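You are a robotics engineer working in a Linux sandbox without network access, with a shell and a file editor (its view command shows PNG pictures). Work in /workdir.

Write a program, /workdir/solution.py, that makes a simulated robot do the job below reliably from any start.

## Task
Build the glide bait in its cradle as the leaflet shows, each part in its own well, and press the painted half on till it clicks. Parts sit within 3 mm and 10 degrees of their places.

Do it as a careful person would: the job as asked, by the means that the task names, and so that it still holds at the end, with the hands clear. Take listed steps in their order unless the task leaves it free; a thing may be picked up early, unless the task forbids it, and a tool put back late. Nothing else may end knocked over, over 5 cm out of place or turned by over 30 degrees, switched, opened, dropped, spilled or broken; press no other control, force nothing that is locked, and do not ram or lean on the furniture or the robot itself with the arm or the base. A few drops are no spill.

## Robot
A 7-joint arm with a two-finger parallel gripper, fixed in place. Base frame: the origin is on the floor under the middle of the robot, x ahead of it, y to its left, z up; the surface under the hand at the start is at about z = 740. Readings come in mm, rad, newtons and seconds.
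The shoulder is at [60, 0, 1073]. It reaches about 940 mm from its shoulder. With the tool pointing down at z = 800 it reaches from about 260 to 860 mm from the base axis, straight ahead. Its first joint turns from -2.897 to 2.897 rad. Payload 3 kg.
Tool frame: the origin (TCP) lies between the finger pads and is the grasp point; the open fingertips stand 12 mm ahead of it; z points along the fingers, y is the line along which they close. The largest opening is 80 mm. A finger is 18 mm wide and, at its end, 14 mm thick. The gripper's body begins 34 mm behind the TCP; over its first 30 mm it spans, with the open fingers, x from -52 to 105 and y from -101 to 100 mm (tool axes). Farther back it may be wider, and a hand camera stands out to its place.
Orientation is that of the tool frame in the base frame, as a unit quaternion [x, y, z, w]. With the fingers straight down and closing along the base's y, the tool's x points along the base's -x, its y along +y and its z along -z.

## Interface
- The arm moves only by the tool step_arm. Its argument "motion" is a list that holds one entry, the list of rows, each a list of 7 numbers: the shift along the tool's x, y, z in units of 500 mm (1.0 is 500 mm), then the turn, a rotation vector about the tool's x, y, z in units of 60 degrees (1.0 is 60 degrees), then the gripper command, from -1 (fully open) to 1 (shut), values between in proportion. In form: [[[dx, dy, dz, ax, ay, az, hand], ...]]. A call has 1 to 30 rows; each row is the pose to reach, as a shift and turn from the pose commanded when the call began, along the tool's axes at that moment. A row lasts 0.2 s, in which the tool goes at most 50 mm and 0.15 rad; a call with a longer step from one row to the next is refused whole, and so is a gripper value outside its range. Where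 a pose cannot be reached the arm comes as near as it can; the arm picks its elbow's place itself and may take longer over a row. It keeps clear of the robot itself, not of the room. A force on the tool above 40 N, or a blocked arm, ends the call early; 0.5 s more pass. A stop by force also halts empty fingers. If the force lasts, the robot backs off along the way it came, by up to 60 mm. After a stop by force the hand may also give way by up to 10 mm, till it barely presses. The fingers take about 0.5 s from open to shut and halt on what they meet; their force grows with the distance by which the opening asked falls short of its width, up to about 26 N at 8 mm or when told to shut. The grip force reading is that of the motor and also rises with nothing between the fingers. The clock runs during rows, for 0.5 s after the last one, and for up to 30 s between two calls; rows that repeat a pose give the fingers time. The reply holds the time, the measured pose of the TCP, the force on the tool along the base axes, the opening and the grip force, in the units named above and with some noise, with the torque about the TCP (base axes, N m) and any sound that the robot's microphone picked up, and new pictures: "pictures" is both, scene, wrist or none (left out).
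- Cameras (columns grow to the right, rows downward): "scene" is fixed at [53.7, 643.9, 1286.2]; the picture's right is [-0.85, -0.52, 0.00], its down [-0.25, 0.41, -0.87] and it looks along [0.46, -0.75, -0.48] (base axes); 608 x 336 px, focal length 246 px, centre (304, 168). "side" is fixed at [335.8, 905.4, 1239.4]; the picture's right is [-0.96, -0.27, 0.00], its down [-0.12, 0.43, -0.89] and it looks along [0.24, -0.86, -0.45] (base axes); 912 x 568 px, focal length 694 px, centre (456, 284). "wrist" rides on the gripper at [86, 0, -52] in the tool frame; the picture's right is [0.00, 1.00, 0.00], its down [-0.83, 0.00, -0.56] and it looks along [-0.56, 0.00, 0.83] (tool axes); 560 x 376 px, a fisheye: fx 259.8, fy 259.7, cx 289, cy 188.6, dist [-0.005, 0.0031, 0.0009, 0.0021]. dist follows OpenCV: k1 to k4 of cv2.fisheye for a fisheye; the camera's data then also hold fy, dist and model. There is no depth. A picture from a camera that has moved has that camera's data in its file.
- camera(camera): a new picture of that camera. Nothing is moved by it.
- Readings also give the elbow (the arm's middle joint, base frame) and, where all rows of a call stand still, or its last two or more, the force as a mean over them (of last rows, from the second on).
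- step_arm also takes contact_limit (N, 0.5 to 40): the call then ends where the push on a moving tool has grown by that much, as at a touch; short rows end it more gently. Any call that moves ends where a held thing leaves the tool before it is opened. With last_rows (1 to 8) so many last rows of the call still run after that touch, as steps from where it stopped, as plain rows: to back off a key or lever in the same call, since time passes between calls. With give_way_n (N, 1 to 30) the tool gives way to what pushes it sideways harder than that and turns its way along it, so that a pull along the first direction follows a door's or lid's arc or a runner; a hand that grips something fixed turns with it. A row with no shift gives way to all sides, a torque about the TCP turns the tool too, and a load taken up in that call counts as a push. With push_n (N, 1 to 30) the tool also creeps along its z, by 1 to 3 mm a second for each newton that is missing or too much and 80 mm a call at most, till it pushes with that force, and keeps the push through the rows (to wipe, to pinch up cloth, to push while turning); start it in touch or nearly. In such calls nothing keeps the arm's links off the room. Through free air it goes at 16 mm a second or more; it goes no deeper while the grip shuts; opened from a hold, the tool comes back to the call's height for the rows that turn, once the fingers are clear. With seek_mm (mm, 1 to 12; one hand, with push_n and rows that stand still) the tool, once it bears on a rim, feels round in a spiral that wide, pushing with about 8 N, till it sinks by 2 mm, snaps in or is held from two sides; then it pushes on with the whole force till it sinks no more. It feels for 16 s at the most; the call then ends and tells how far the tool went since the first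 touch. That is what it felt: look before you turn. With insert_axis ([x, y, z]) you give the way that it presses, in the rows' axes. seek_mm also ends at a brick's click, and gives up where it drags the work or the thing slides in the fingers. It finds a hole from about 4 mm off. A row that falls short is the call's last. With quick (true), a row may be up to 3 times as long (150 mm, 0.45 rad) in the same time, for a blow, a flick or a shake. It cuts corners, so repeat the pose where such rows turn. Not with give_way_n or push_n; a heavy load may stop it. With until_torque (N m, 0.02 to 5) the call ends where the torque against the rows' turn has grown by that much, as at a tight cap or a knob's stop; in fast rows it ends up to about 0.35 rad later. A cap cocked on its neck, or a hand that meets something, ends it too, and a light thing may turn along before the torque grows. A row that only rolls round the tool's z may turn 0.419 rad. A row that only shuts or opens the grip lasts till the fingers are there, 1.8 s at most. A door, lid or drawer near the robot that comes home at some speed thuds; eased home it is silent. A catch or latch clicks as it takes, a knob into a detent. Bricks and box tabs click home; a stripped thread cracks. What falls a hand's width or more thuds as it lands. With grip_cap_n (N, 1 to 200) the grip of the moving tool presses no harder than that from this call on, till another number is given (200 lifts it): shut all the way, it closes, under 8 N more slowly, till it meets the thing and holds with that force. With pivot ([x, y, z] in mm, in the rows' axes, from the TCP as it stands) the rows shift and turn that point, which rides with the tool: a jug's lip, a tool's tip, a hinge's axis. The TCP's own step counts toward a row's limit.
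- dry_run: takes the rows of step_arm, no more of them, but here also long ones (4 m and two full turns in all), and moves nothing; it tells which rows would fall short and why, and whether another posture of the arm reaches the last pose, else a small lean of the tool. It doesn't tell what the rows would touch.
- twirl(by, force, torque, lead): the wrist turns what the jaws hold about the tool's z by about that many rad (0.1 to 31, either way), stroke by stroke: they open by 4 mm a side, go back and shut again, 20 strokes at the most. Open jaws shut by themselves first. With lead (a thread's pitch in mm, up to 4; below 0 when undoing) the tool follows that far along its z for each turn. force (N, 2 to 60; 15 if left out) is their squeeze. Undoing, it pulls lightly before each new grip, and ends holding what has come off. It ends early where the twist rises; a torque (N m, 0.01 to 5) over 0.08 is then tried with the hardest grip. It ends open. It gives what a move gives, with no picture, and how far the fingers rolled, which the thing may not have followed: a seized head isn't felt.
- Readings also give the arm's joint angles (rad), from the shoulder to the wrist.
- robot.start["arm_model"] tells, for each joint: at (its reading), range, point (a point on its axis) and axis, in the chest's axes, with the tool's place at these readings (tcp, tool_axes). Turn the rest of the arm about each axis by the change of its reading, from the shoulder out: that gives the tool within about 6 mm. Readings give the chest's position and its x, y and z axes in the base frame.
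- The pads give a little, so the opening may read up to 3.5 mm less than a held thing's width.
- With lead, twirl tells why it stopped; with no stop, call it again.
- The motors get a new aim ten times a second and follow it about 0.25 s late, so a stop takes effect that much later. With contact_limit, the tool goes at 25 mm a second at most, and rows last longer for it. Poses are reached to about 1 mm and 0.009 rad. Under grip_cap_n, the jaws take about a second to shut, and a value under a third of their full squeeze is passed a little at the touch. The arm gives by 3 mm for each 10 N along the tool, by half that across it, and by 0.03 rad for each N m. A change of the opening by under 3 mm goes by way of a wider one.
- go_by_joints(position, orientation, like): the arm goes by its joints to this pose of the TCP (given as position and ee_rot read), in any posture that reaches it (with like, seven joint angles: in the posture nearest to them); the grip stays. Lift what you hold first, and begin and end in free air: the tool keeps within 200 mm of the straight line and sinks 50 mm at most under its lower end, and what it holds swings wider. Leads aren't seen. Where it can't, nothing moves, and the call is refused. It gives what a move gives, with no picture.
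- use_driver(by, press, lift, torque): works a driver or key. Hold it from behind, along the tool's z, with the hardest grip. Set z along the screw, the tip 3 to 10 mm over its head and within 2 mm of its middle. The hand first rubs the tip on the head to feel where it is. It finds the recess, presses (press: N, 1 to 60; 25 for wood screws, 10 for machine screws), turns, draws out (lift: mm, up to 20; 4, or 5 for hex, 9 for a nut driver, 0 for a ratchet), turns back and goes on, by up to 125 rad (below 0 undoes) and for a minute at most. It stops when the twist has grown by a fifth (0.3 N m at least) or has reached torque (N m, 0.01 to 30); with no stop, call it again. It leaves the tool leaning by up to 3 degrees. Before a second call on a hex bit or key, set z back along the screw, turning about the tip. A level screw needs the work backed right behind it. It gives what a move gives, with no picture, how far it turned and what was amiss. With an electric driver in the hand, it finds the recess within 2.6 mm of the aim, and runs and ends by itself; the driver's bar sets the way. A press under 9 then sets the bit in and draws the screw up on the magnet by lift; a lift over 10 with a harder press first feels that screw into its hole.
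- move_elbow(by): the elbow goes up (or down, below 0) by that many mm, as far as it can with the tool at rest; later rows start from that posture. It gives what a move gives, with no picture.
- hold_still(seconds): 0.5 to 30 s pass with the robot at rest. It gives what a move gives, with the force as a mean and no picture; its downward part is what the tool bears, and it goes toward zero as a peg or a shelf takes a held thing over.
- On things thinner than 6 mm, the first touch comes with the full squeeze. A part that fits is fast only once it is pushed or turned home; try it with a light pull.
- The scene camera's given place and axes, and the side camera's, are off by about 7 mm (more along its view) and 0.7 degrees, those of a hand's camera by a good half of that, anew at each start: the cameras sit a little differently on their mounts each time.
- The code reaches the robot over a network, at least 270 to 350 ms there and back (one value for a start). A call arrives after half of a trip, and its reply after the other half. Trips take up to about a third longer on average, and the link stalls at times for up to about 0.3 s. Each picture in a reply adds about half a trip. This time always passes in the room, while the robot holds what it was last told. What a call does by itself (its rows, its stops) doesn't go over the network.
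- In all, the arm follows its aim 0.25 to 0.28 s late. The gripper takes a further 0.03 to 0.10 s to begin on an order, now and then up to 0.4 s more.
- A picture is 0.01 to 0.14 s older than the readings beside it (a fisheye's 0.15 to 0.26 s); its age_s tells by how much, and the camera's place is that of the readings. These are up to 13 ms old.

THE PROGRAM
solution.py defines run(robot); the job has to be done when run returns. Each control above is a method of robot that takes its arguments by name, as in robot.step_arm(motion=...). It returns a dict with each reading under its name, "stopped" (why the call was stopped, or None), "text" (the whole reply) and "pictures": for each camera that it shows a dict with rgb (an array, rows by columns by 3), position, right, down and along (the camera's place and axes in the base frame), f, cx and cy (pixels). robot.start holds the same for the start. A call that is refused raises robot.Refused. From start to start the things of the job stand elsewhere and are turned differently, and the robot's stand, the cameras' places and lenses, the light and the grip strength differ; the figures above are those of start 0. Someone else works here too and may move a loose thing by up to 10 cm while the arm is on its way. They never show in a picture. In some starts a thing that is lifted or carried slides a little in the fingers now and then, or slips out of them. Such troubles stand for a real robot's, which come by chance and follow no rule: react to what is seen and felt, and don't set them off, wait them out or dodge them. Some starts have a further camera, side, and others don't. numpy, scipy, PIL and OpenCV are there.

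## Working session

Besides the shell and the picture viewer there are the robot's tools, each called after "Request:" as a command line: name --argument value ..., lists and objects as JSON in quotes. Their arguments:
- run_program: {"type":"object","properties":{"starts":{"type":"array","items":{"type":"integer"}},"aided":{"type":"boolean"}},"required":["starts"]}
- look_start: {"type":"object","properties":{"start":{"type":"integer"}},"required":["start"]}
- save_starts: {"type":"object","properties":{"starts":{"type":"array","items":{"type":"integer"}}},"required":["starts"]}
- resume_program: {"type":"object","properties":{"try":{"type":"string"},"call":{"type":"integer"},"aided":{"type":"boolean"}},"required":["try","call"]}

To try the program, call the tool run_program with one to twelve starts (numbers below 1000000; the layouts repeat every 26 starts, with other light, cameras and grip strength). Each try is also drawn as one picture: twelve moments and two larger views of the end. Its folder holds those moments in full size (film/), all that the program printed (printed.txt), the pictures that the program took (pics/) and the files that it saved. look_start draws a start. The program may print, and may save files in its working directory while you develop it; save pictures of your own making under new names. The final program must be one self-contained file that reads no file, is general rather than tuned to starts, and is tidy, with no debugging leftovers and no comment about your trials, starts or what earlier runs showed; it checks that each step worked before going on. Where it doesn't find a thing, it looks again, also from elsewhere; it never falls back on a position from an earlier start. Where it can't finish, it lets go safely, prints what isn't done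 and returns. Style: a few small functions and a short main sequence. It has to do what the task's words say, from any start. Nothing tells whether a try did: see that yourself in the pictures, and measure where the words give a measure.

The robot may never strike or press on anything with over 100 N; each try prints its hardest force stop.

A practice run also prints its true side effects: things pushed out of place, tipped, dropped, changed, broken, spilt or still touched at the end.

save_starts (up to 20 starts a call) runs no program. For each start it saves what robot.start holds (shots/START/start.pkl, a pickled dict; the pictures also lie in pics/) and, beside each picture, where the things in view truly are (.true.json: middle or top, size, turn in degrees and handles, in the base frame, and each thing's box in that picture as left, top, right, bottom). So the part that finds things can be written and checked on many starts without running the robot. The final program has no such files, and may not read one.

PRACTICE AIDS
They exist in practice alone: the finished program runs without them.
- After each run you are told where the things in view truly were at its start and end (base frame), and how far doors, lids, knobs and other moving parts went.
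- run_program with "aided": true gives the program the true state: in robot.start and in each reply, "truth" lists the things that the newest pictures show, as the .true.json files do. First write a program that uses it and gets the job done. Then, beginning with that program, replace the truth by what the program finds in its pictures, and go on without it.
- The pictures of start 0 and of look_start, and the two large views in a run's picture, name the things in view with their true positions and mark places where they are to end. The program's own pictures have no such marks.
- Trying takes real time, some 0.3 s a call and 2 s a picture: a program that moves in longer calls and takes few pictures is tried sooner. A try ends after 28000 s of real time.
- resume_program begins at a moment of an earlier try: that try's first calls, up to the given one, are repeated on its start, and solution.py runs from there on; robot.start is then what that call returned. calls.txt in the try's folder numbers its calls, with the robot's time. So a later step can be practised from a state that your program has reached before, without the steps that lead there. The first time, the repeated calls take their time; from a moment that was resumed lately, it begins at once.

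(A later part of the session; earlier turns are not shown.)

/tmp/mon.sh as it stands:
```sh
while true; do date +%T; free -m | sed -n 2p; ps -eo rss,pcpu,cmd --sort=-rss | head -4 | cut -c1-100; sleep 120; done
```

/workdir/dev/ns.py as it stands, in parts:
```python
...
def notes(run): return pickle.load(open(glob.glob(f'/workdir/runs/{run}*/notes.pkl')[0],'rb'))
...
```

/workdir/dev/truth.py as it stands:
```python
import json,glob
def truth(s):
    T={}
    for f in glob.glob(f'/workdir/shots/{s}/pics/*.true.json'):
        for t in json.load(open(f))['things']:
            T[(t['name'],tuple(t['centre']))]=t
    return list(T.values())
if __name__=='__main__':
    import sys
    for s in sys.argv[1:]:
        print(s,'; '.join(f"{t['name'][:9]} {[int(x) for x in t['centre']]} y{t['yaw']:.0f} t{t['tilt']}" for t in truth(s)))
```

```bash
cd /workdir; pkill -f mon.sh; sed -n '13,18p;55,60p' /tmp/mon.txt; cat > dev/brief.py <<'E'
import sys,re,glob
def nums(s): return re.findall(r'-?\d+\.?\d*|inf',s)
lo,hi=0,1e9
for run in sys.argv[1:]:
    if ':' in run: run,lo,hi=run.split(':');lo=int(lo);hi=int(hi)
    f=glob.glob(f'/workdir/runs/{run}/notes.txt')[0];print('==',f)
    out=''
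    for l in open(f):
        l=re.sub(r'\s+',' ',l.strip()).replace('[ ','[').replace(' ]',']');w=l.split(' ',3);k=w[2]
        if not lo<=int(w[0])<=hi or k in('spot','face','mount','off','pull'): continue
        n=nums(w[3])
        if k=='hover': out+=f' hov{n[3]}'
        elif k=='approach': out+=' app'+('!' if 'True' in l else '')+' '+','.join(n[:3])
        elif k=='closed': out+=f' w{n[0]}'
        elif k=='lowered': out+=f' L{float(n[2]):.1f}'
        elif k=='seat': out+=f' S{float(n[0]):.1f}/{n[1][1:]}'
        elif k=='in': out+=f' ih({n[6]} {n[7][1:]}>{n[8][1:]})'
        elif k=='plan': out+=' |'+re.sub(r'\(.*?\) ','',w[3]).replace('.00','').split(' grip')[0]
        elif k=='see': out+='\n'+w[0]+' '+re.sub(r'^\(.*?\) ','',w[3])
        else: out+='\n'+l[:210]
    print(out)
E
python3 dev/brief.py 021_start28 021_start37
```

```text
01:45:53
Mem:            3987         922        2854          13         432        3064
  RSS %CPU CMD
01:59:54
Mem:            3987        1373        2428          13         410        2613
  RSS %CPU CMD
== /workdir/runs/021_start28/notes.txt

10 t42 located lower half [-11.3 108.1 -6.2] [0.16 -0.02 -0.01] (0.96 0.24)
14 t60 located cradle [-10.9 5.5 -1.2] [-1.4 -0.1 0.1] (0.96 0.55)
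16 t66 half hover [-0.09 -0.18 0.] 0.04 (0.95 1695.13) app 0.31,0.31,-0.46 w56.60 ih(0.32 .95>.95) L0.9
27 t96 located lower half [-0.06 0.29 0.89] [-0.19 -0.01 -0.13] (0.97 0.28)
34 t127 located painted half [-3.8 195. -22.4] [-0. -0. -0.28] (0.59 0.41 0.83 0.57 0.58 0.50 0.63 0.48 0.77 0.51 0.42 0.42)
55 t193 stock ((red -287 83 1.00) (tai -395 117 1.00) (yel -360 18 1.00) (gre -229 95 1.00) (wei 185 -40 0.51) (wei 331 -26 0.64) (rat 321 4 0.63) (wei 417 11 0.36) (wei -368 57 0.19) (wei 188 59 0.56) (wei 283
57 0.64 weight [329.2 -27.2 -20.6] up [-0.01 0.01 1.] 0.78 [0. -0.] |insert 0.41 12 20 lean 0 0 hov0.76 app! -0.6,0.9,6.8
60 t227 TROUBLE weight the fingers met something on their way
64 0.64 weight [329.2 -27.3 -20.4] up [0. 0.01 1.] 0.77 [0. -0.1]
66 0.64 weight [329.1 -27.3 -20.9] up [-0. 0.01 1.] 0.74 [0. -0.] |insert 0.41 12 20 lean 0 0 hov0.73 app! 1.3,0.7,7.1
69 t252 TROUBLE weight the fingers met something on their way
73 0.64 weight [329.2 -27.4 -20.3] up [-0. 0.01 1.] 0.79 [0. -0.]
75 0.64 weight [329. -27.4 -20.3] up [0. 0.01 1.] 0.80 [0.1 0.] |insert 0.40 12 20 lean 0 0 hov0.79 app! 0.1,0.8,6.3
78 t276 TROUBLE weight the fingers met something on their way
82 0.64 weight [329. -27.3 -20.6] up [-0. 0.01 1.] 0.78 [0. -0.]
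84 0.64 weight [329.1 -27.5 -20.3] up [-0. 0.01 1.] 0.76 [0. -0.] |insert 0.40 12 20 lean 0 0 hov0.78 app! 1.4,-1.6,6.3
87 t300 TROUBLE weight the fingers met something on their way
91 0.64 weight [329.2 -27.3 -20.2] up [-0. 0.01 1.] 0.74 [0. -0.]
93 0.64 weight [329.2 -27.3 -20.4] up [-0. 0. 1.] 0.74 [0. -0.] |insert 0.41 12 20 lean 0 0 hov0.79 app! -0.8,-0.8,6.7
96 t326 TROUBLE weight the fingers met something on their way
100 0.64 weight [329.2 -27.4 -20.3] up [-0. 0. 1.] 0.77 [0. -0.]
102 0.64 weight [329.1 -27.4 -20.6] up [-0. 0.01 1.] 0.74 [0. -0.] |insert 0.41 12 20 lean 0 0 hov0.80 app! -0.5,-0.8,6.9
105 t351 TROUBLE weight the fingers met something on their way
109 0.64 weight [329.1 -27.1 -20.5] up [0. 0. 1.] 0.75 [0. -0.]
111 0.64 weight [329. -27.2 -20.7] up [-0. 0.01 1.] 0.79 [0. -0.] |insert 0.41 12 20 lean 0 0 hov0.79 app! -0.4,0.7,6.9
114 t377 TROUBLE weight the fingers met something on their way
118 0.64 weight [329.1 -27.3 -21.] up [-0.01 0.01 1.] 0.77 [0. -0.]
120 0.64 weight [329.3 -27.4 -20.2] up [-0. 0.01 1.] 0.75 [0. -0.] |insert 0.40 12 20 lean 0 0 hov0.77 app! 0.1,0.3,6.7
123 t402 TROUBLE weight the fingers met something on their way
127 0.64 weight [329.1 -27.3 -20.3] up [-0. 0. 1.] 0.76 [0. -0.]
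== /workdir/runs/021_start37/notes.txt

10 t42 located lower half [-6.4 101.9 -6.] [0.11 -0.13 -0.03] (0.97 0.25)
14 t61 located cradle [-6. -0.9 -1.1] [-1.2 -0.1 0.1] (0.96 0.50)
16 t66 half hover [-0.42 -0.01 0.] -0.00 (0.94 1741.46) app -0.4,-0.14,0.52 w56.30 ih(0.36 .96>.96) L1.0
27 t96 located lower half [0.2 0.5 1.1] [-0.11 -0.2 -0.01] (0.98 0.27)
34 t125 located painted half [-3.1 195. -22.4] [-0. -0. -0.23] (0.81 0.42 0.86 0.58 0.56 0.56 0.61 0.49 0.80 0.52 0.49 0.44)
54 t194 stock ((red -223 160 1.00) (tai -388 84 1.00) (yel -220 54 1.00) (gre -377 182 1.00) (wei 197 -60 0.41) (dow 242 -47 0.51) (wei 362 -27 0.62) (wei 225 4 0.42) (wei 401 33 0.46) (wei 207 48 0.48) (rat 49
57 0.65 weight [198. 171.9 -20.6] up [0. -0. 1.] 0.74 [0.1 -0.1] |insert 0.46 12 20 lean 0 0 hov0.79 app 0.23,0.09,0.14 w10.40 ih(1.61 .75>.78) L0.7 S0.6/.63
69 0.62 weight [358.6 -28.2 -20.9] up [0. 0. 1.] 0.75 [0.1 -0.1] |insert 0.40 12 20 lean 0 0 hov0.82 app 0.27,-0.13,0.53 w10.60 ih(3.08 .73>.77) L0.5 S0.6/.68
81 0.50 weight [171.8 250.5 -33.1] up [1. 0.04 0.02] 0.61 [0.1 -0.1] |park 3.99 None 22 lean 20 20 hov0.62 app -0.26,0.57,0.37 w10.30 ih(9.59 .35>.41) L4.6
94 2 weight [90.3 -159. -32.8] up [0.99 0.09 0.07] 0.70 [0. 0.] |park 9.15 12 20 lean 45.21 33 hov0.76 app 0.04,0.41,-0.05 w10.40 ih(5.79 .90>.90) L4.6
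106 2 weight [1.5 -159.6 -29.6] up [0.01 -0. 1.] 0.86 [-0. 0.1] |insert 0.41 12 20 lean 0 0 hov0.84 app -0.07,-0.02,0.4 w10.30 ih(2.89 .69>.74) L0.6 S0.6/.60
118 0.48 hanger [205.7 46.7 -21.4] up [0.01 -0. 1.] 0.66 [0.2 -0.3]
120 0.46 weight [399.1 33.6 -30.] up [0. -0. 1.] 0.70 [0.1 -0.1] |insert 0.40 12 20 lean 0 0 hov0.80 app 0.56,0.01,0.13 w10.40 ih(2.20 .71>.82) L0.4 S1.0/.66
132 0.71 rattle [494.8 60.1 -29.7] up [-0.01 -0.01 1.] 0.86 [0.4 -1.2] |insert 0.49 12 20 lean 0 0 hov0.90 app -0.15,-0.7,0.43 w10.30 ih(1.22 .78>.83) L0.4 S0.8/.81
146 0.69 rattle [211.2 201.9 -20.9] up [0.01 -0.01 1.] 0.80 [0.4 -1.3] |insert 0.58 12 20 lean 5 5 hov0.78 app -0.29,-0.1,-0.46 w10.10 ih(2.96 .82>.85) L0.5 S0.7/.78
159 0.65 rattle [163.8 119.3 -20.8] up [-0.01 0. 1.] 0.87 [0.3 -1.4] |insert 0.41 12 20 lean 0 0 hov0.86 app -0.07,0.09,0.21 w10.60 ih(5.87 .60>.72) L0.0 S0.5/.79
171 0.56 dowel [438.8 165.1 -29.5] up [0.01 -0.01 1.] 0.78 [-0.3 0.5] |insert 2.25 8 16 lean 20 20 hov0.83 app 0.01,0.21,-0.09 w6.80 ih(2.18 .80>.90) L-0.2 S0.5/.49
185 0.51 dowel [240.6 -48. -20.9] up [0. -0.02 1.] 0.86 [-0.3 0.5] |insert 0.40 8 16 lean 0 0 hov0.77 app 0.24,0.93,-0.23 w6.60 ih(5.26 .66>.77) L0.5 S0.8/.67
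197 0.48 hanger [206. 46.8 -20.7] up [0.01 -0. 1.] 0.74 [0.2 -0.2] |insert 2.03 6 14 lean 0 0 hov0.71 app -0.24,0.53,-0.6 w4.90 ih(2.32 .47>.80) L2.7 S0.5/.65
210 0.42 tie [221.9 3.1 -20.4] up [0.01 0.01 1.] 0.75 [0.3 -0.5]
212 0.41 hanger [192.5 -61.1 -29.9] up [0. 0.02 1.] 0.80 [0.1 -0.2] |insert 2.02 6 14 lean 0 0 hov0.65 app 0.16,0.11,0.76 w4.80 ih(1.21 .74>.78) L0.2 S0.8/.65
225 0.42 tie [222.3 3.6 -21.8] up [0.02 0.01 1.] 0.71 [0.3 -0.5] |insert 1.86 6 14 lean 0 0 hov0.55 app -0.66,0.24,0.03 w5.20 ih(5.96 .33>.85) L8.0 ih(2.59 .48>.80) L0.2 S0.0/.69
241 1.00 green fin [-384.7 191.3 -29.8] up [0. 0.02 1.] 0.87 [-0.3 -0.9] |park 5.64 None 22 lean 33.95 33.95 hov0.72 app -0.38,0.39,0.13 w11.60
248 t816 TROUBLE green fin the arm fell short
249 t817 HEARD thud
252 3 green fin [-74.1 -172.5 -30.1] up [-0.01 -0.27 0.96] 0.84 [-0.3 -0.7]
254 3 green fin [-74.2 -172.7 -29.2] up [-0.01 -0.28 0.96] 0.81 [-0.3 -0.7] |insert 1.88 12 20 lean 10.40 6 hov0.86 app -0.11,-0.02,-0.46 w11.00 ih(4.17 .74>.77) L8.3 ih(2.07 .73>.76) L0.8 S0.9/.73
270 1.00 yellow fin [-234.9 46.4 -20.7] up [-0.02 -0.01 1.] 0.86 [0.3 -1.9] |insert 1.34 6 14 lean 0 0 hov0.81 app -0.04,0.53,0.32 w4.70
276 t902 TROUBLE yellow fin stopped in row 11: the held thing left the tool; the commanded pose is now the measured one
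280 3 yellow fin [-40.1 19.6 6.4] up [0.04 -0.16 -0.99] 0.51 [-0.3 -0.7]
281 3 yellow fin [-40.1 19.2 6.5] up [0.02 -0.2 -0.98] 0.45 [-0.3 -0.9]
282 3 yellow fin [-39.3 18.2 6.6] up [-0.17 -0.13 0.98] 0.43 [-0.3 -0.8]
302 t1047 stock ((red -223 160 1.00) (tai -388 84 1.00) (yel -219 100 1.00) (wei -231 277 0.40) (wei 252 297 0.31) (wei -225 309 0.17) (wei 251 328 0.28))
304 1.00 yellow fin [-212.7 81. -20.3] up [-0.03 -0.34 -0.94] 0.44 [0.3 -1.4]
305 1.00 yellow fin [-220.3 82. -15.] up [-0.32 -0.34 -0.88] 0.39 [0.2 -1.1]
306 1.00 yellow fin [-215.7 82.3 -17.] up [-0.15 -0.42 -0.9] 0.36 [0.3 -1.6]
326 t1179 stock ((red -223 160 1.00) (tai -388 84 1.00) (yel -219 100 1.00) (wei -438 163 0.40) (wei 376 225 0.17) (wei 264 250 0.21) (wei -203 254 0.19) (wei -225 284 0.30) (wei 238 298 0.22))
328 1.00 yellow fin [-212.6 80.8 -19.6] up [-0.05 -0.33 -0.94] 0.43 [0.2 -1.4]
329 1.00 yellow fin [-216.2 83.1 -16.8] up [-0.19 -0.41 -0.89] 0.38 [0.3 -1.6]
330 1.00 yellow fin [-215.7 82.6 -16.5] up [-0.17 -0.41 -0.9] 0.37 [0.3 -1.6]
350 t1325 stock ((red -222 160 1.00) (tai -387 84 1.00) (yel -218 100 1.00) (wei 362 -43 0.27) (wei 264 250 0.17) (wei -232 268 0.26) (wei -224 309 0.23))
352 1.00 yellow fin [-212.7 80.6 -19.6] up [-0.02 -0.33 -0.94] 0.43 [0.3 -1.4]
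353 1.00 yellow fin [-216.8 82.5 -18.7] up [-0.19 -0.32 -0.93] 0.38 [0.3 -1.5]
354 1.00 yellow fin [-215.8 82.2 -19.1] up [-0.12 -0.32 -0.94] 0.37 [0.3 -1.8]
```

View /workdir/runs/021_start27/film.png

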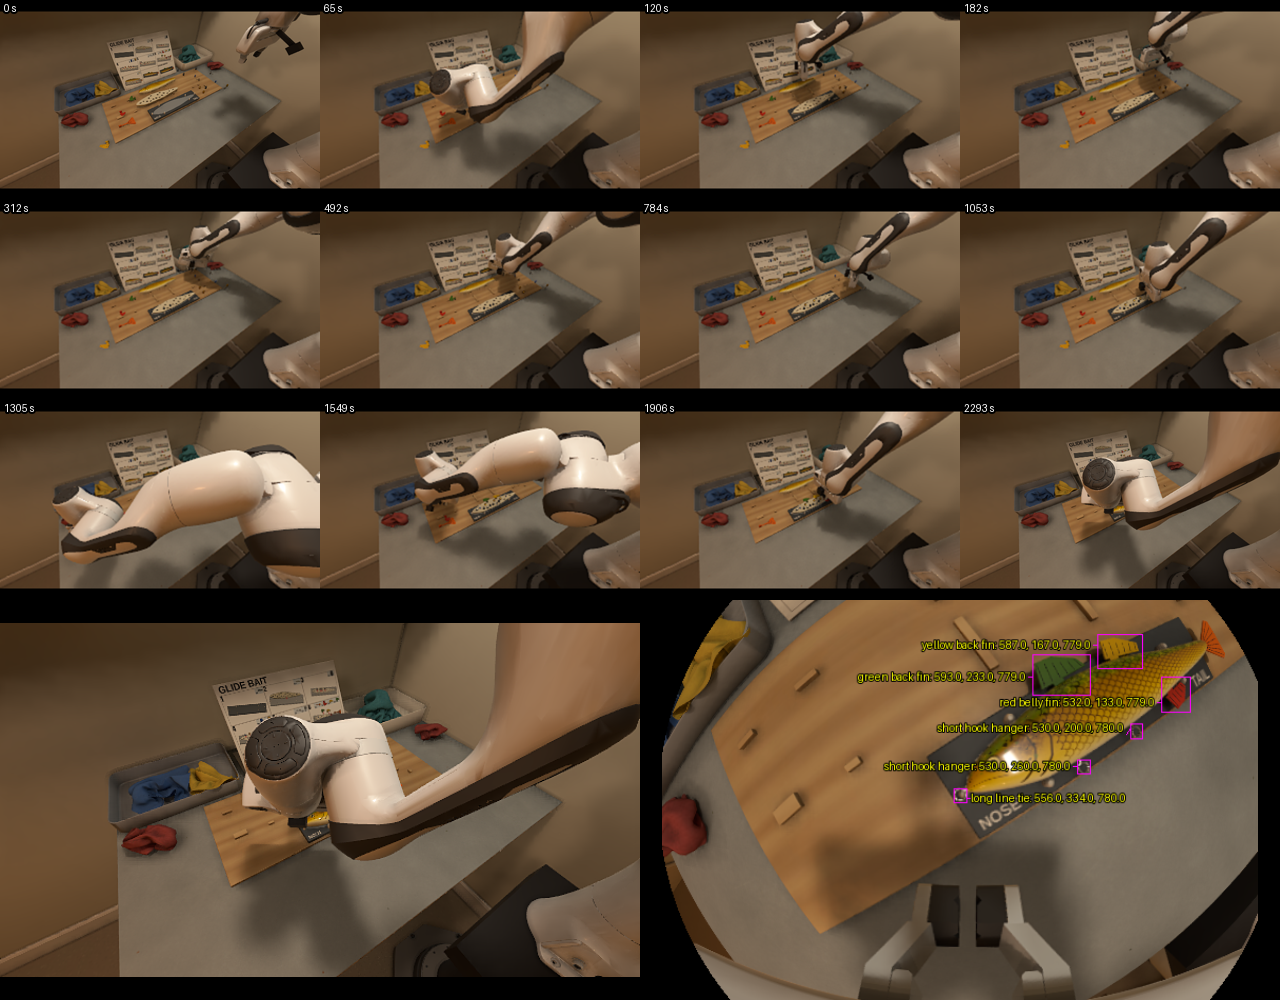

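```bash
cd /workdir; wc -l src/*.py dev/rec.py dev/ns.py dev/brief.py; cat src/00*.py 2>/dev/null; cat src/10_data.py src/20_shape.py src/30_view.py
```

```text
  176 src/10_data.py
  114 src/20_shape.py
  134 src/30_view.py
  140 src/32_find.py
  108 src/40_arm.py
  184 src/50_bench.py
  211 src/60_plan.py
  154 src/70_look.py
  202 src/80_handle.py
  115 src/90_halves.py
   44 dev/rec.py
   54 dev/ns.py
   21 dev/brief.py
 1657 total
"""Builds the glide bait in its cradle.

The hand camera is calibrated on the wells of the lower half.  Every part is then found in a survey, located by
fitting its edges in several close pictures, stood up first if it lies, checked in the fingers, set into its well
and checked again.  Lengths are in mm, angles in degrees; a pose is a 4 x 4 matrix.
"""
from functools import cache, cached_property
from itertools import product
from typing import NamedTuple

import cv2
import numpy as np
from numpy.linalg import inv, norm
from scipy.ndimage import median_filter
from scipy.spatial.transform import Rotation as Rot

# ------------------------------------------------------------------------------------------------- the kit
# Bait frame: on the lower half's flat face, x to the tail, y to the back.  A part's frame lies in its peg's middle.
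LEAFLET = [("weight", -80, -13), ("weight", -40, -15), ("weight", -20, -15), ("weight", 20, -14),
           ("rattle", -60, 5), ("rattle", 0, 5), ("rattle", 40, -2), ("dowel", -98, -1), ("dowel", 80, -4),
           ("hanger", -60, -20), ("hanger", 0, -20), ("tie", -118, -4),
           ("green fin", -40, 17), ("yellow fin", 20, 14), ("red fin", 60, -14), ("tail fin", 108.4, -5)]
OUTLINE = np.array([
    (-144.8, -4), (-143.8, -6.2), (-141, -8.7), (-132, -13.5), (-115, -20.8), (-96, -26.6), (-87, -28.2),
    (-56, -29.8), (-29, -30.1), (-2, -29.5), (25, -28.2), (39, -26.5), (72, -21.6), (100, -18.4), (130, -14),
    (140.5, -11.2), (144.2, -8.3), (145.5, -4.4), (144.2, -0.7), (139.4, 2.1), (127, 4.2), (105, 6.9), (73, 11.9),
    (61, 14.4), (33, 21.2), (16, 24.1), (0, 26), (-19, 27.6), (-34, 28.1), (-49, 27.2), (-70, 23.8), (-93, 19.6),
    (-112, 15.4), (-123, 12.5), (-130, 9.8), (-137, 5.5), (-141, 2), (-144.2, -1.8)])
RADII = {"weight": 6, "rattle": 6, "dowel": 4}
WIRES = {"hanger": ((0, -3), (0, -17.6)), "tie": ((-6, 0), (-33.4, 0))}      # the wire's root, the eye's middle
PLATES = {
    "green fin": [(5, 3), (5, 12.2), (29.7, 12), (26, 20.5), (8.2, 32.4), (-7, 34), (-15.6, 13), (-5, 12.5), (-5, 3)],
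    "yellow fin": [(5, 3), (5, 10.5), (31.6, 6.4), (35.1, 14.1), (13.2, 27), (-2.2, 28.9), (-9.7, 12.7), (-5, 12),
                   (-5, 3)],
    "red fin": [(-5, -3), (-5, -12.6), (-8.6, -13.4), (0.3, -29.3), (13.9, -26.4), (23.4, -15.1), (19.5, -9.5),
                (5, -11.3), (5, -3)],
    "tail fin": [(6, -3), (40, -3), (40, -5), (70, -23.7), (76.5, -21.3), (76.5, 21.3), (70, 23.7), (40, 5), (40, 3),
                 (6, 3)]}
PLATE_Z, WIRE_Z, WIRE_R, EYE_R, CHAMFER, SEAT_Z, HALF_THICK = (0.2, 1.8), 0.3, 0.75, 3.7, 1.1, 0.6, 16
SEATED = 2.6      # how high a peg may be seen to stand in its well
HALF_GRIP = (-15, -1.2)      # where a half is widest, near its centre of mass
PRESS_POINTS, LID_Z = [(-15, -1), (-85, -3), (60, -4)], 0.6      # on the painted half's flat top; its height when home
COLOURS = {"cradle": (105, 105, 105), "lower half": (185, 165, 125), "painted half": (165, 120, 15)}
# A tint is the logarithm of red and of blue over green, with the table as grey; a hue is its direction.
TINTS = {"weight": (0.05, -0.1), "hanger": (0.1, -0.17), "tie": (0.1, -0.17), "dowel": (-0.15, 0.25),
         "rattle": (0.35, -0.95)}
HUES = {"red fin": (-32, 10), "tail fin": (-65, -32), "yellow fin": (-93, -65), "green fin": (-150, -93)}
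# The directions in a part that point up when it rests on level ground, if it does not stand upright.
RESTS = {"weight": [(1, 0, 0)], "rattle": [(1, 0, 0)], "dowel": [(1, 0, 0)],
         "hanger": [(0, 0.39, 0.92), (1, 0, 0), (0, -1, 0)], "tie": [(0.26, 0, 0.97), (0, 1, 0)],
         "green fin": [(-0.03, -0.28, 0.96), (0, -0.22, -0.98)], "yellow fin": [(-0.1, -0.3, 0.95), (0, -0.25, -0.97)],
         "red fin": [(-0.15, 0.29, 0.94), (-0.12, 0.23, -0.96)], "tail fin": [(-0.13, 0, 0.99)]}

# Bench frame: the bait frame of a lower half that sits in the cradle.  Boxes are (x0, x1, y0, y1, top).
TABLE_Z, BOARD_Z, RAIL_Z, CRADLE_Z = -39.4, -30.4, -22.4, -16
LID_LEVELS = [(RAIL_Z, 0.15), (LID_Z, 0.15), (TABLE_Z, 0.05), (BOARD_Z, 0.05), (9 + SEAT_Z, 0.1)]      # and their credit
BOARD, CRADLE = (-368, 368, -47, 229, BOARD_Z), (-160, 160, -43.5, 36.5, CRADLE_Z)
BLOCKS = [(-328, -294, 166, 174, -21), (-232, -204, 166, 174, -21), (-321, -286, 68, 84, -21),
          (-225, -210, 63, 72, -21), (196, 206, 55, 63, -21), (244, 254, 55, 63, -21), (277, 287, 23, 34, -21),
          (46, 55, 73, 130, -22.4), (-74, -65, 73, 130, -22.4), (46, 55, 163, 222, -22.4), (-74, -65, 163, 222, -22.4)]
BINS, WALL = [(-620, -238, 247, 460, 14), (261, 590, 248, 460, 32)], (590, 620, -300, 460, 900)
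POSTS = [(-148.6, -3.7), (-89, 24), (-88.5, -32.5), (89.5, 13.5), (90, -24), (149.3, -3.7)]
SHEET_HALF, SHEET_FOOT, SHEET_SLOPE, CLOTH_TOP = 210, 250, 2.2, -8      # the leaflet leans back; cloths lie about
MAP_X, MAP_Y = np.arange(-600., 620), np.arange(-300., 460)

# Tool frame.
TIP, FINGER_HALF, FINGER_THICK = 12.4, 9, 14
HAND_BOXES = [((-24, -101, -62), (24, 101, -34)), ((-34, -103, -104), (34, 103, -62)),
              ((-52, -40, -104), (-24, 40, -45)), ((50, -24, -100), (95, 24, -48)), ((95, -24, -100), (110, 24, -63)),
              ((-55, -55, -290), (55, 55, -104))]
CAMERA_AT, CAMERA_AXES = np.array([86.5, 0, -52.8]), np.array([(0, 1, 0), (-0.83, 0, -0.558), (-0.558, 0, 0.83)]).T
DOWN = np.diag([-1., 1., -1.])

# Base frame.
SHOULDER, TABLE_TOP, WRIST_MIDDLE = np.array([60., 0., 1073.]), 740, 45
UP = np.array([0., 0., 1.])

# For fitting: how far edges are sought, round by round (pixels), and the spread of a thing that stays level.
FAR, NEAR, LEVEL = (14, 10, 7, 5, 3, 2, 1.4, 1, 1), (3, 2, 1.4, 1), (30, 30, 0.02, 0.005, 0.005, 10)


class Trouble(Exception):
    """A step did not work out."""


# ------------------------------------------------------------------------------------------------- geometry
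def pose(p=(0, 0, 0), R=np.eye(3)):
    T = np.zeros(np.broadcast_shapes(np.shape(p)[:-1], np.shape(R)[:-2]) + (4, 4))
    T[..., :3, :3], T[..., :3, 3], T[..., 3, 3] = R, p, 1
    return T


def rot(x=0., y=0., z=0.):
    return Rot.from_rotvec(np.stack(np.broadcast_arrays(x, y, z), -1), degrees=True).as_matrix()


def rotvec(R):
    return Rot.from_matrix(R[..., :3, :3]).as_rotvec(degrees=True)


def apply(T, points):
    shift = T[:3, 3] if T.ndim == 2 else T[:, None, :3, 3]
    return np.asarray(points, float) @ T[..., :3, :3].swapaxes(-1, -2) + shift


def unit(v):
    return v / (norm(v, axis=-1, keepdims=True) + 1e-12)


def angle(a, b):
    return np.degrees(np.arccos(np.clip(np.sum(unit(a) * unit(b), -1), -1, 1)))


def swing(a, b):
    """The shortest turn that takes direction a to direction b."""
    axis = np.cross(a, b)
    return rot(*(unit(axis if norm(axis) > 1e-9 else np.cross(a, [0.6, 0.8, 0])) * angle(a, b)))


def heading(T):
    return np.degrees(np.arctan2(T[1, 0], T[0, 0]))


def raised(T, by):
    return pose(by * UP) @ T


def levelled(T):
    return pose(T[:3, 3], rot(z=heading(T)))


def at_height(xy, z):
    xy = np.asarray(xy, float)
    return np.concatenate([xy, np.full(xy.shape[:-1] + (1,), float(z))], -1)


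def circle(radius, n, middle=(0, 0)):
    a = (np.arange(n) + 0.5) * 2 * np.pi / n
    return radius * np.c_[np.cos(a), np.sin(a)] + middle


def rectangle(x0, x1, y0, y1):
    return np.array([(x0, y0), (x1, y0), (x1, y1), (x0, y1)], float)


def rounded(x0, x1, y0, y1, radius):
    return np.vstack([circle(radius, 16, xy) for xy in rectangle(x0 + radius, x1 - radius, y0 + radius, y1 - radius)])


def grid(*ranges):
    return np.stack(np.meshgrid(*ranges, indexing="ij"), -1).reshape(-1, len(ranges))


def box_points(low, high, step):
    """Points on the surface of a box."""
    points = grid(*[np.linspace(a, b, int(np.ceil((b - a) / step)) + 1) for a, b in zip(low, high)])
    return points[(np.isclose(points, low) | np.isclose(points, high)).any(1)]


def behind_box(points, eye, low, high):
    """Which points the box hides from the eye."""
    way = eye - points + 1e-9
    t0, t1 = (np.asarray(low) - points) / way, (np.asarray(high) - points) / way
    return np.maximum(np.minimum(t0, t1).max(1), 0) < np.minimum(np.maximum(t0, t1).min(1), 1)


def inside(polygon, xy):
    a, b = polygon[:, None], np.roll(polygon, -1, 0)[:, None]
    spans = (a[..., 1] > xy[:, 1]) != (b[..., 1] > xy[:, 1])
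    cross = a[..., 0] + (xy[:, 1] - a[..., 1]) * (b[..., 0] - a[..., 0]) / (b[..., 1] - a[..., 1] + 1e-12)
    return (spans & (xy[:, 0] < cross)).sum(0) % 2 == 1


SPHERE = Rot.create_group("I").apply(unit(np.array([0.1, 0.37, 1])))      # sixty directions all round


# ------------------------------------------------------------------------------------------------- shapes
class Shape:
    """A thing as points on its edges.  Each row: point, tangent, the two faces' normals, tube radius, length and
    whether the edge counts only where it is the outline."""

    def __init__(self, step, painted=False):
        self.step, self.painted, self.rows, self.core, self.plate = step, painted, np.zeros((0, 15)), None, None

    def line(self, a, b, face=UP, other=UP, radius=0., rim=False):
        length = norm(b - a)
        n = max(1, round(length / self.step))
        rest = np.r_[(b - a) / length, face, other, radius, length / n, rim]
        self.rows = np.vstack([self.rows] + [np.r_[a + (b - a) * (k + 0.5) / n, rest] for k in range(n)])

    def loop(self, xy, z, slopes=(90, 90), rim=False, closed=True):
        """A level edge round an anticlockwise polygon, between faces whose normals rise by the given slopes."""
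        points = at_height(xy, z)
        for a, b in zip(points if closed else points[:-1], np.roll(points, -1, 0)):
            out = unit(np.cross(b - a, UP))
            self.line(a, b, *[out * np.cos(s) + UP * np.sin(s) for s in np.radians(slopes)], rim=rim)

    def tube(self, points, radius):
        for a, b in zip(points[:-1], points[1:]):
            self.line(a, b, radius=radius)
            self.line(a, b, radius=-radius)

    @property
    def points(self):
        return self.rows[:, :3]

    def edges(self, T, eye):
        """Points, tangents and seen lengths of the edges that show from the eye when the thing stands at T."""
        eye = apply(inv(T), eye)
        P, tangent, face, other, (radius, length, rim) = (*np.split(self.rows[:, :12], 4, 1), self.rows[:, 12:].T)
        ray = unit(eye - P)
        across = np.cross(tangent, ray)
        P = P + radius[:, None] * unit(across)
        a, b = np.sum(face * ray, 1) > 0, np.sum(other * ray, 1) > 0
        shows = (radius != 0) | np.where(rim > 0, a != b, a | b)
        if self.core is not None:
            shows &= ~behind_box(P, eye, -self.core, self.core)
        if self.plate is not None:
            reach = (np.mean(PLATE_Z) - P[:, 2]) / ray[:, 2]
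            shows &= (reach * abs(ray[:, 2]) < 1) | ~inside(self.plate, (P + ray * reach[:, None])[:, :2])
        return apply(T, P[shows]), tangent[shows] @ T[:3, :3].T, (length * norm(across, axis=1))[shows]


def part_shape(kind):
    shape, c = Shape(1.6), CHAMFER
    if kind in RADII:
        r = RADII[kind]
        outer, inner = circle(r, 4 * r), circle(r - c, 4 * r)
        shape.tube(np.array([(0, 0, c - 9.), (0, 0, 9 - c)]), r)
    else:
        outer, inner = rectangle(-6, 6, -3, 3), rectangle(c - 6, 6 - c, c - 3, 3 - c)
        shape.core = np.array([5.7, 2.7, 9 - c])
        for x, y in outer:
            shape.line(np.array([x, y, c - 9]), np.array([x, y, 9 - c]), (np.sign(x), 0, 0), (0, np.sign(y), 0))
    for end in (1, -1):
        shape.loop(inner, end * 9, (end * 90, end * 45))
        shape.loop(outer, end * (9 - c), (end * 45, 0))
    if kind in WIRES:
        root, middle = np.array(WIRES[kind], float)
        shape.tube(at_height([root, middle + unit(root - middle) * (EYE_R + WIRE_R)], WIRE_Z), WIRE_R)
        shape.tube(at_height(circle(EYE_R, 14, middle)[np.arange(15) % 14], WIRE_Z), WIRE_R)
    if kind in PLATES:
        shape.plate = np.array(PLATES[kind], float)
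        for z, slope in zip(PLATE_Z, (-90, 90)):
            shape.loop(shape.plate, z, (slope, 0), rim=True, closed=False)
    return shape


def equals(kind):
    """The turns that leave a part as it was."""
    if kind in RADII:
        turn, flip = grid(np.arange(0, 360, 15), [0, 180]).T
        return pose(R=rot(z=turn) @ rot(y=flip))
    return pose(R=np.array([rot()] + {"hanger": [rot(y=180)], "tie": [rot(x=180)]}.get(kind, [])))


def well_outline(kind, x, y):
    return circle(RADII[kind] + 0.3, 20, (x, y)) if kind in RADII else rectangle(x - 6.3, x + 6.3, y - 3.3, y + 3.3)


def face_shape(wells):
    """The lower half's face with the given wells open."""
    shape = Shape(2.5)
    shape.loop(OUTLINE, 0)
    for well in wells:
        shape.loop(well_outline(*well), 0)
    return shape


def cradle_shape():
    shape = Shape(4)
    shape.loop(OUTLINE, CRADLE_Z)
    shape.loop(rectangle(*CRADLE[:4]), CRADLE_Z, (90, 0), rim=True)
    return shape


def dome_shape():
    """The painted half's outline from any side: level loops round its rounded rim."""
    shape = Shape(2.5, painted=True)
    out = unit(np.roll(OUTLINE, -1, 0) - np.roll(OUTLINE, 1, 0))[:, ::-1] * (1, -1)
    for slope in range(0, 70, 10):
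        inset, z = 13 * (1 - np.cos(np.radians(slope))), 2 + 14 * np.sin(np.radians(slope))
        shape.loop(OUTLINE - inset * out, z * (slope > 0), (slope + 5, slope - 5 if slope else -90), rim=True)
    return shape


SHAPES = {kind: part_shape(kind) for kind, _, _ in LEAFLET}
SHAPES.update({"cradle": cradle_shape(), "lower half": face_shape(LEAFLET), "painted half": dome_shape()})


# ------------------------------------------------------------------------------------------------- pictures
class View:
    """A picture of the hand camera.  `mount` is the camera's correction, shared by all views."""

    def __init__(self, picture, tool, opening, mount):
        self.picture, self.rgb, self.tool, self.opening, self.mount = picture, picture["rgb"], tool, opening, mount
        self.focal = np.array([picture["f"], picture["fy"]])
        self.centre, self.dist = np.array([picture["cx"], picture["cy"]]), np.array(picture["dist"])
        axes = np.array([picture["right"], picture["down"], picture["along"]]).T
        self.given = pose(tool[:3, 3], Rot.from_matrix(axes).as_matrix())

    @property
    def camera(self):
        return self.given @ self.mount

    @property
    def eye(self):
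        return self.camera[:3, 3]

    def project(self, points):
        q = apply(inv(self.camera), points)
        r = np.hypot(q[..., 0], q[..., 1]) + 1e-9
        off_axis = np.arctan2(r, q[..., 2])
        bent = off_axis * np.polyval(np.r_[self.dist[::-1], 1], off_axis ** 2)
        return q[..., :2] * (bent / r)[..., None] * self.focal + self.centre

    def sees(self, points, between=False):
        """Which points lie in the picture, ahead of the fingers or, if asked for, between and beside them."""
        uv = self.project(points)
        ok = (uv[..., 1] > 4) & (norm(uv - self.centre, axis=-1) < 262)
        local, eye = apply(inv(self.tool), points), apply(inv(self.tool), self.eye)
        x, z = (FINGER_HALF + 1, TIP + 1) if not between else (24, -30)
        ok &= (local[..., 0] - eye[0]) * (z - eye[2]) > (local[..., 2] - eye[2]) * (x - eye[0])
        if between:
            for side in (1, -1):
                y0, y1 = sorted([side * (self.opening / 2 + 0.2), side * (self.opening / 2 + FINGER_THICK + 3)])
                ok &= ~behind_box(local, eye, (-FINGER_HALF - 0.5, y0, -40), (FINGER_HALF + 0.5, y1, TIP + 0.5))
        return ok

    def sample(self, image, points):
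        """The values of an image (of any scale) where the points, a 2-D array of them, show."""
        scale = image.shape[0] / self.rgb.shape[0]
        return lookup(image, (self.project(points) + 0.5) * scale - 0.5)

    @cached_property
    def plain(self):
        """The same view without fine patterns, such as painted scales."""
        return View({**self.picture, "rgb": cv2.medianBlur(self.rgb, 9)}, self.tool, self.opening, self.mount)

    @cached_property
    def tensor(self):
        """Products of the relative colour gradients, at twice the picture's scale."""
        image = cv2.resize(self.rgb.astype(np.float32), None, fx=2, fy=2, interpolation=cv2.INTER_CUBIC)
        image = cv2.GaussianBlur(image, (0, 0), 1.1)
        level = 4 * (cv2.GaussianBlur(image, (0, 0), 7) + 12)
        gx, gy = cv2.Sobel(image, -1, 1, 0) / level, cv2.Sobel(image, -1, 0, 1) / level
        return np.dstack([cv2.transform(g, np.ones((1, 3))) for g in (gx * gx, gx * gy, gy * gy)])

    def edge_strength(self, uv, normals):
        """The squared relative gradient along the normals, less that across them."""
        J = lookup(self.tensor, uv * 2 + 0.5)
        nx, ny = normals[..., 0], normals[..., 1]
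        along = J[..., 0] * nx * nx + 2 * J[..., 1] * nx * ny + J[..., 2] * ny * ny
        return np.maximum(3 * along - 2 * (J[..., 0] + J[..., 2]), 0)


def lookup(image, uv):
    uv = uv.astype(np.float32)
    return cv2.remap(image, uv[..., 0], uv[..., 1], cv2.INTER_LINEAR, borderMode=cv2.BORDER_REPLICATE)


def edginess(strength):
    """0 to 1: how surely a squared gradient is an edge."""
    return strength / (strength + 0.05 ** 2)


def seen_edges(shape, T, view, between=False):
    """The shape's edges in a picture: points, pixels, normals, pixels moved per mm of shift, lengths in pixels."""
    P, tangent, length = shape.edges(T, view.eye)
    keep = view.sees(P, between)
    P, tangent, length = P[keep], tangent[keep], length[keep]
    uv = view.project(P[:, None] + 0.1 * np.eye(4, 3, -1))
    slope = (uv[:, 1:] - uv[:, :1]) / 0.1
    normals = unit(np.einsum("nk,nkd->nd", tangent, slope))[:, ::-1] * (1, -1)
    pull = np.einsum("nkd,nd->nk", slope, normals)
    return P, uv[:, 0], normals, pull, length * norm(pull, axis=1)


def edge_offsets(view, uv, normals, reach):
    """How far along its normal each point is drawn by the edges within about `reach` pixels, and how firmly."""
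    steps = np.linspace(-2.5, 2.5, int(11 + 3 * reach)) * reach
    strength = view.edge_strength(uv[:, None] + normals[:, None] * steps[:, None], normals[:, None])
    kernel = np.exp(-0.5 * (steps / reach) ** 2)
    weights = strength * kernel
    offsets = weights @ steps / (weights.sum(1) + 1e-9)
    return offsets * (1 + 0.7 / reach ** 2), edginess(weights.sum(1) / kernel.sum() * max(1, reach / 1.5))


def fit(shape, T, views, reaches, spread, axes=np.eye(3), calibrate=False, between=False):
    """Moves the pose T till the shape's edges lie on those of the pictures.  `spread` tells how far T may be off,
    in mm and degrees along the given axes of the thing's frame.  With `calibrate` the camera's mount is fitted too."""
    first, size, axes = T, 12 if calibrate else 6, np.kron(np.eye(2), axes)
    prior = np.eye(size) / 100
    prior[:6, :6] = axes / np.square(spread) @ axes.T
    for reach in np.repeat(reaches, 3):
        back = inv(T) @ first
        H, g = prior, prior[:, :6] @ np.r_[back[:3, 3], rotvec(back)]
        for view in (view.plain if shape.painted else view for view in views):
            P, uv, normals, pull, length = seen_edges(shape, T, view, between)
            if len(P) < 4:
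                continue
            offsets, firm = edge_offsets(view, uv, normals, reach)
            J = np.hstack([sign * np.hstack([pull @ F[:3, :3], np.radians(np.cross(P - F[:3, 3], pull) @ F[:3, :3])])
                           for sign, F in ((1, T), (-1, view.camera))[:size // 6]])
            weights = firm * length / 6 / (reach ** 2 + offsets ** 2)
            H, g = H + J.T * weights @ J, g + J.T * weights @ offsets
        step = np.linalg.solve(H, g)
        T = T @ pose(step[:3], rot(*step[3:6]))
        if calibrate:
            views[0].mount[:] = views[0].mount @ pose(step[6:9], rot(*step[9:]))
    return T


def match(shape, T, views, between=False):
    """How much of the shape's edges the pictures bear out: the share, and the length in pixels."""
    found, total = 0, 1e-9
    for view in (view.plain if shape.painted else view for view in views):
        _, uv, normals, _, length = seen_edges(shape, T, view, between)
        if len(uv):
            found += edginess(view.edge_strength(uv[:, None], normals[:, None]))[:, 0] @ length
            total += length.sum()
    return found / total, total
```

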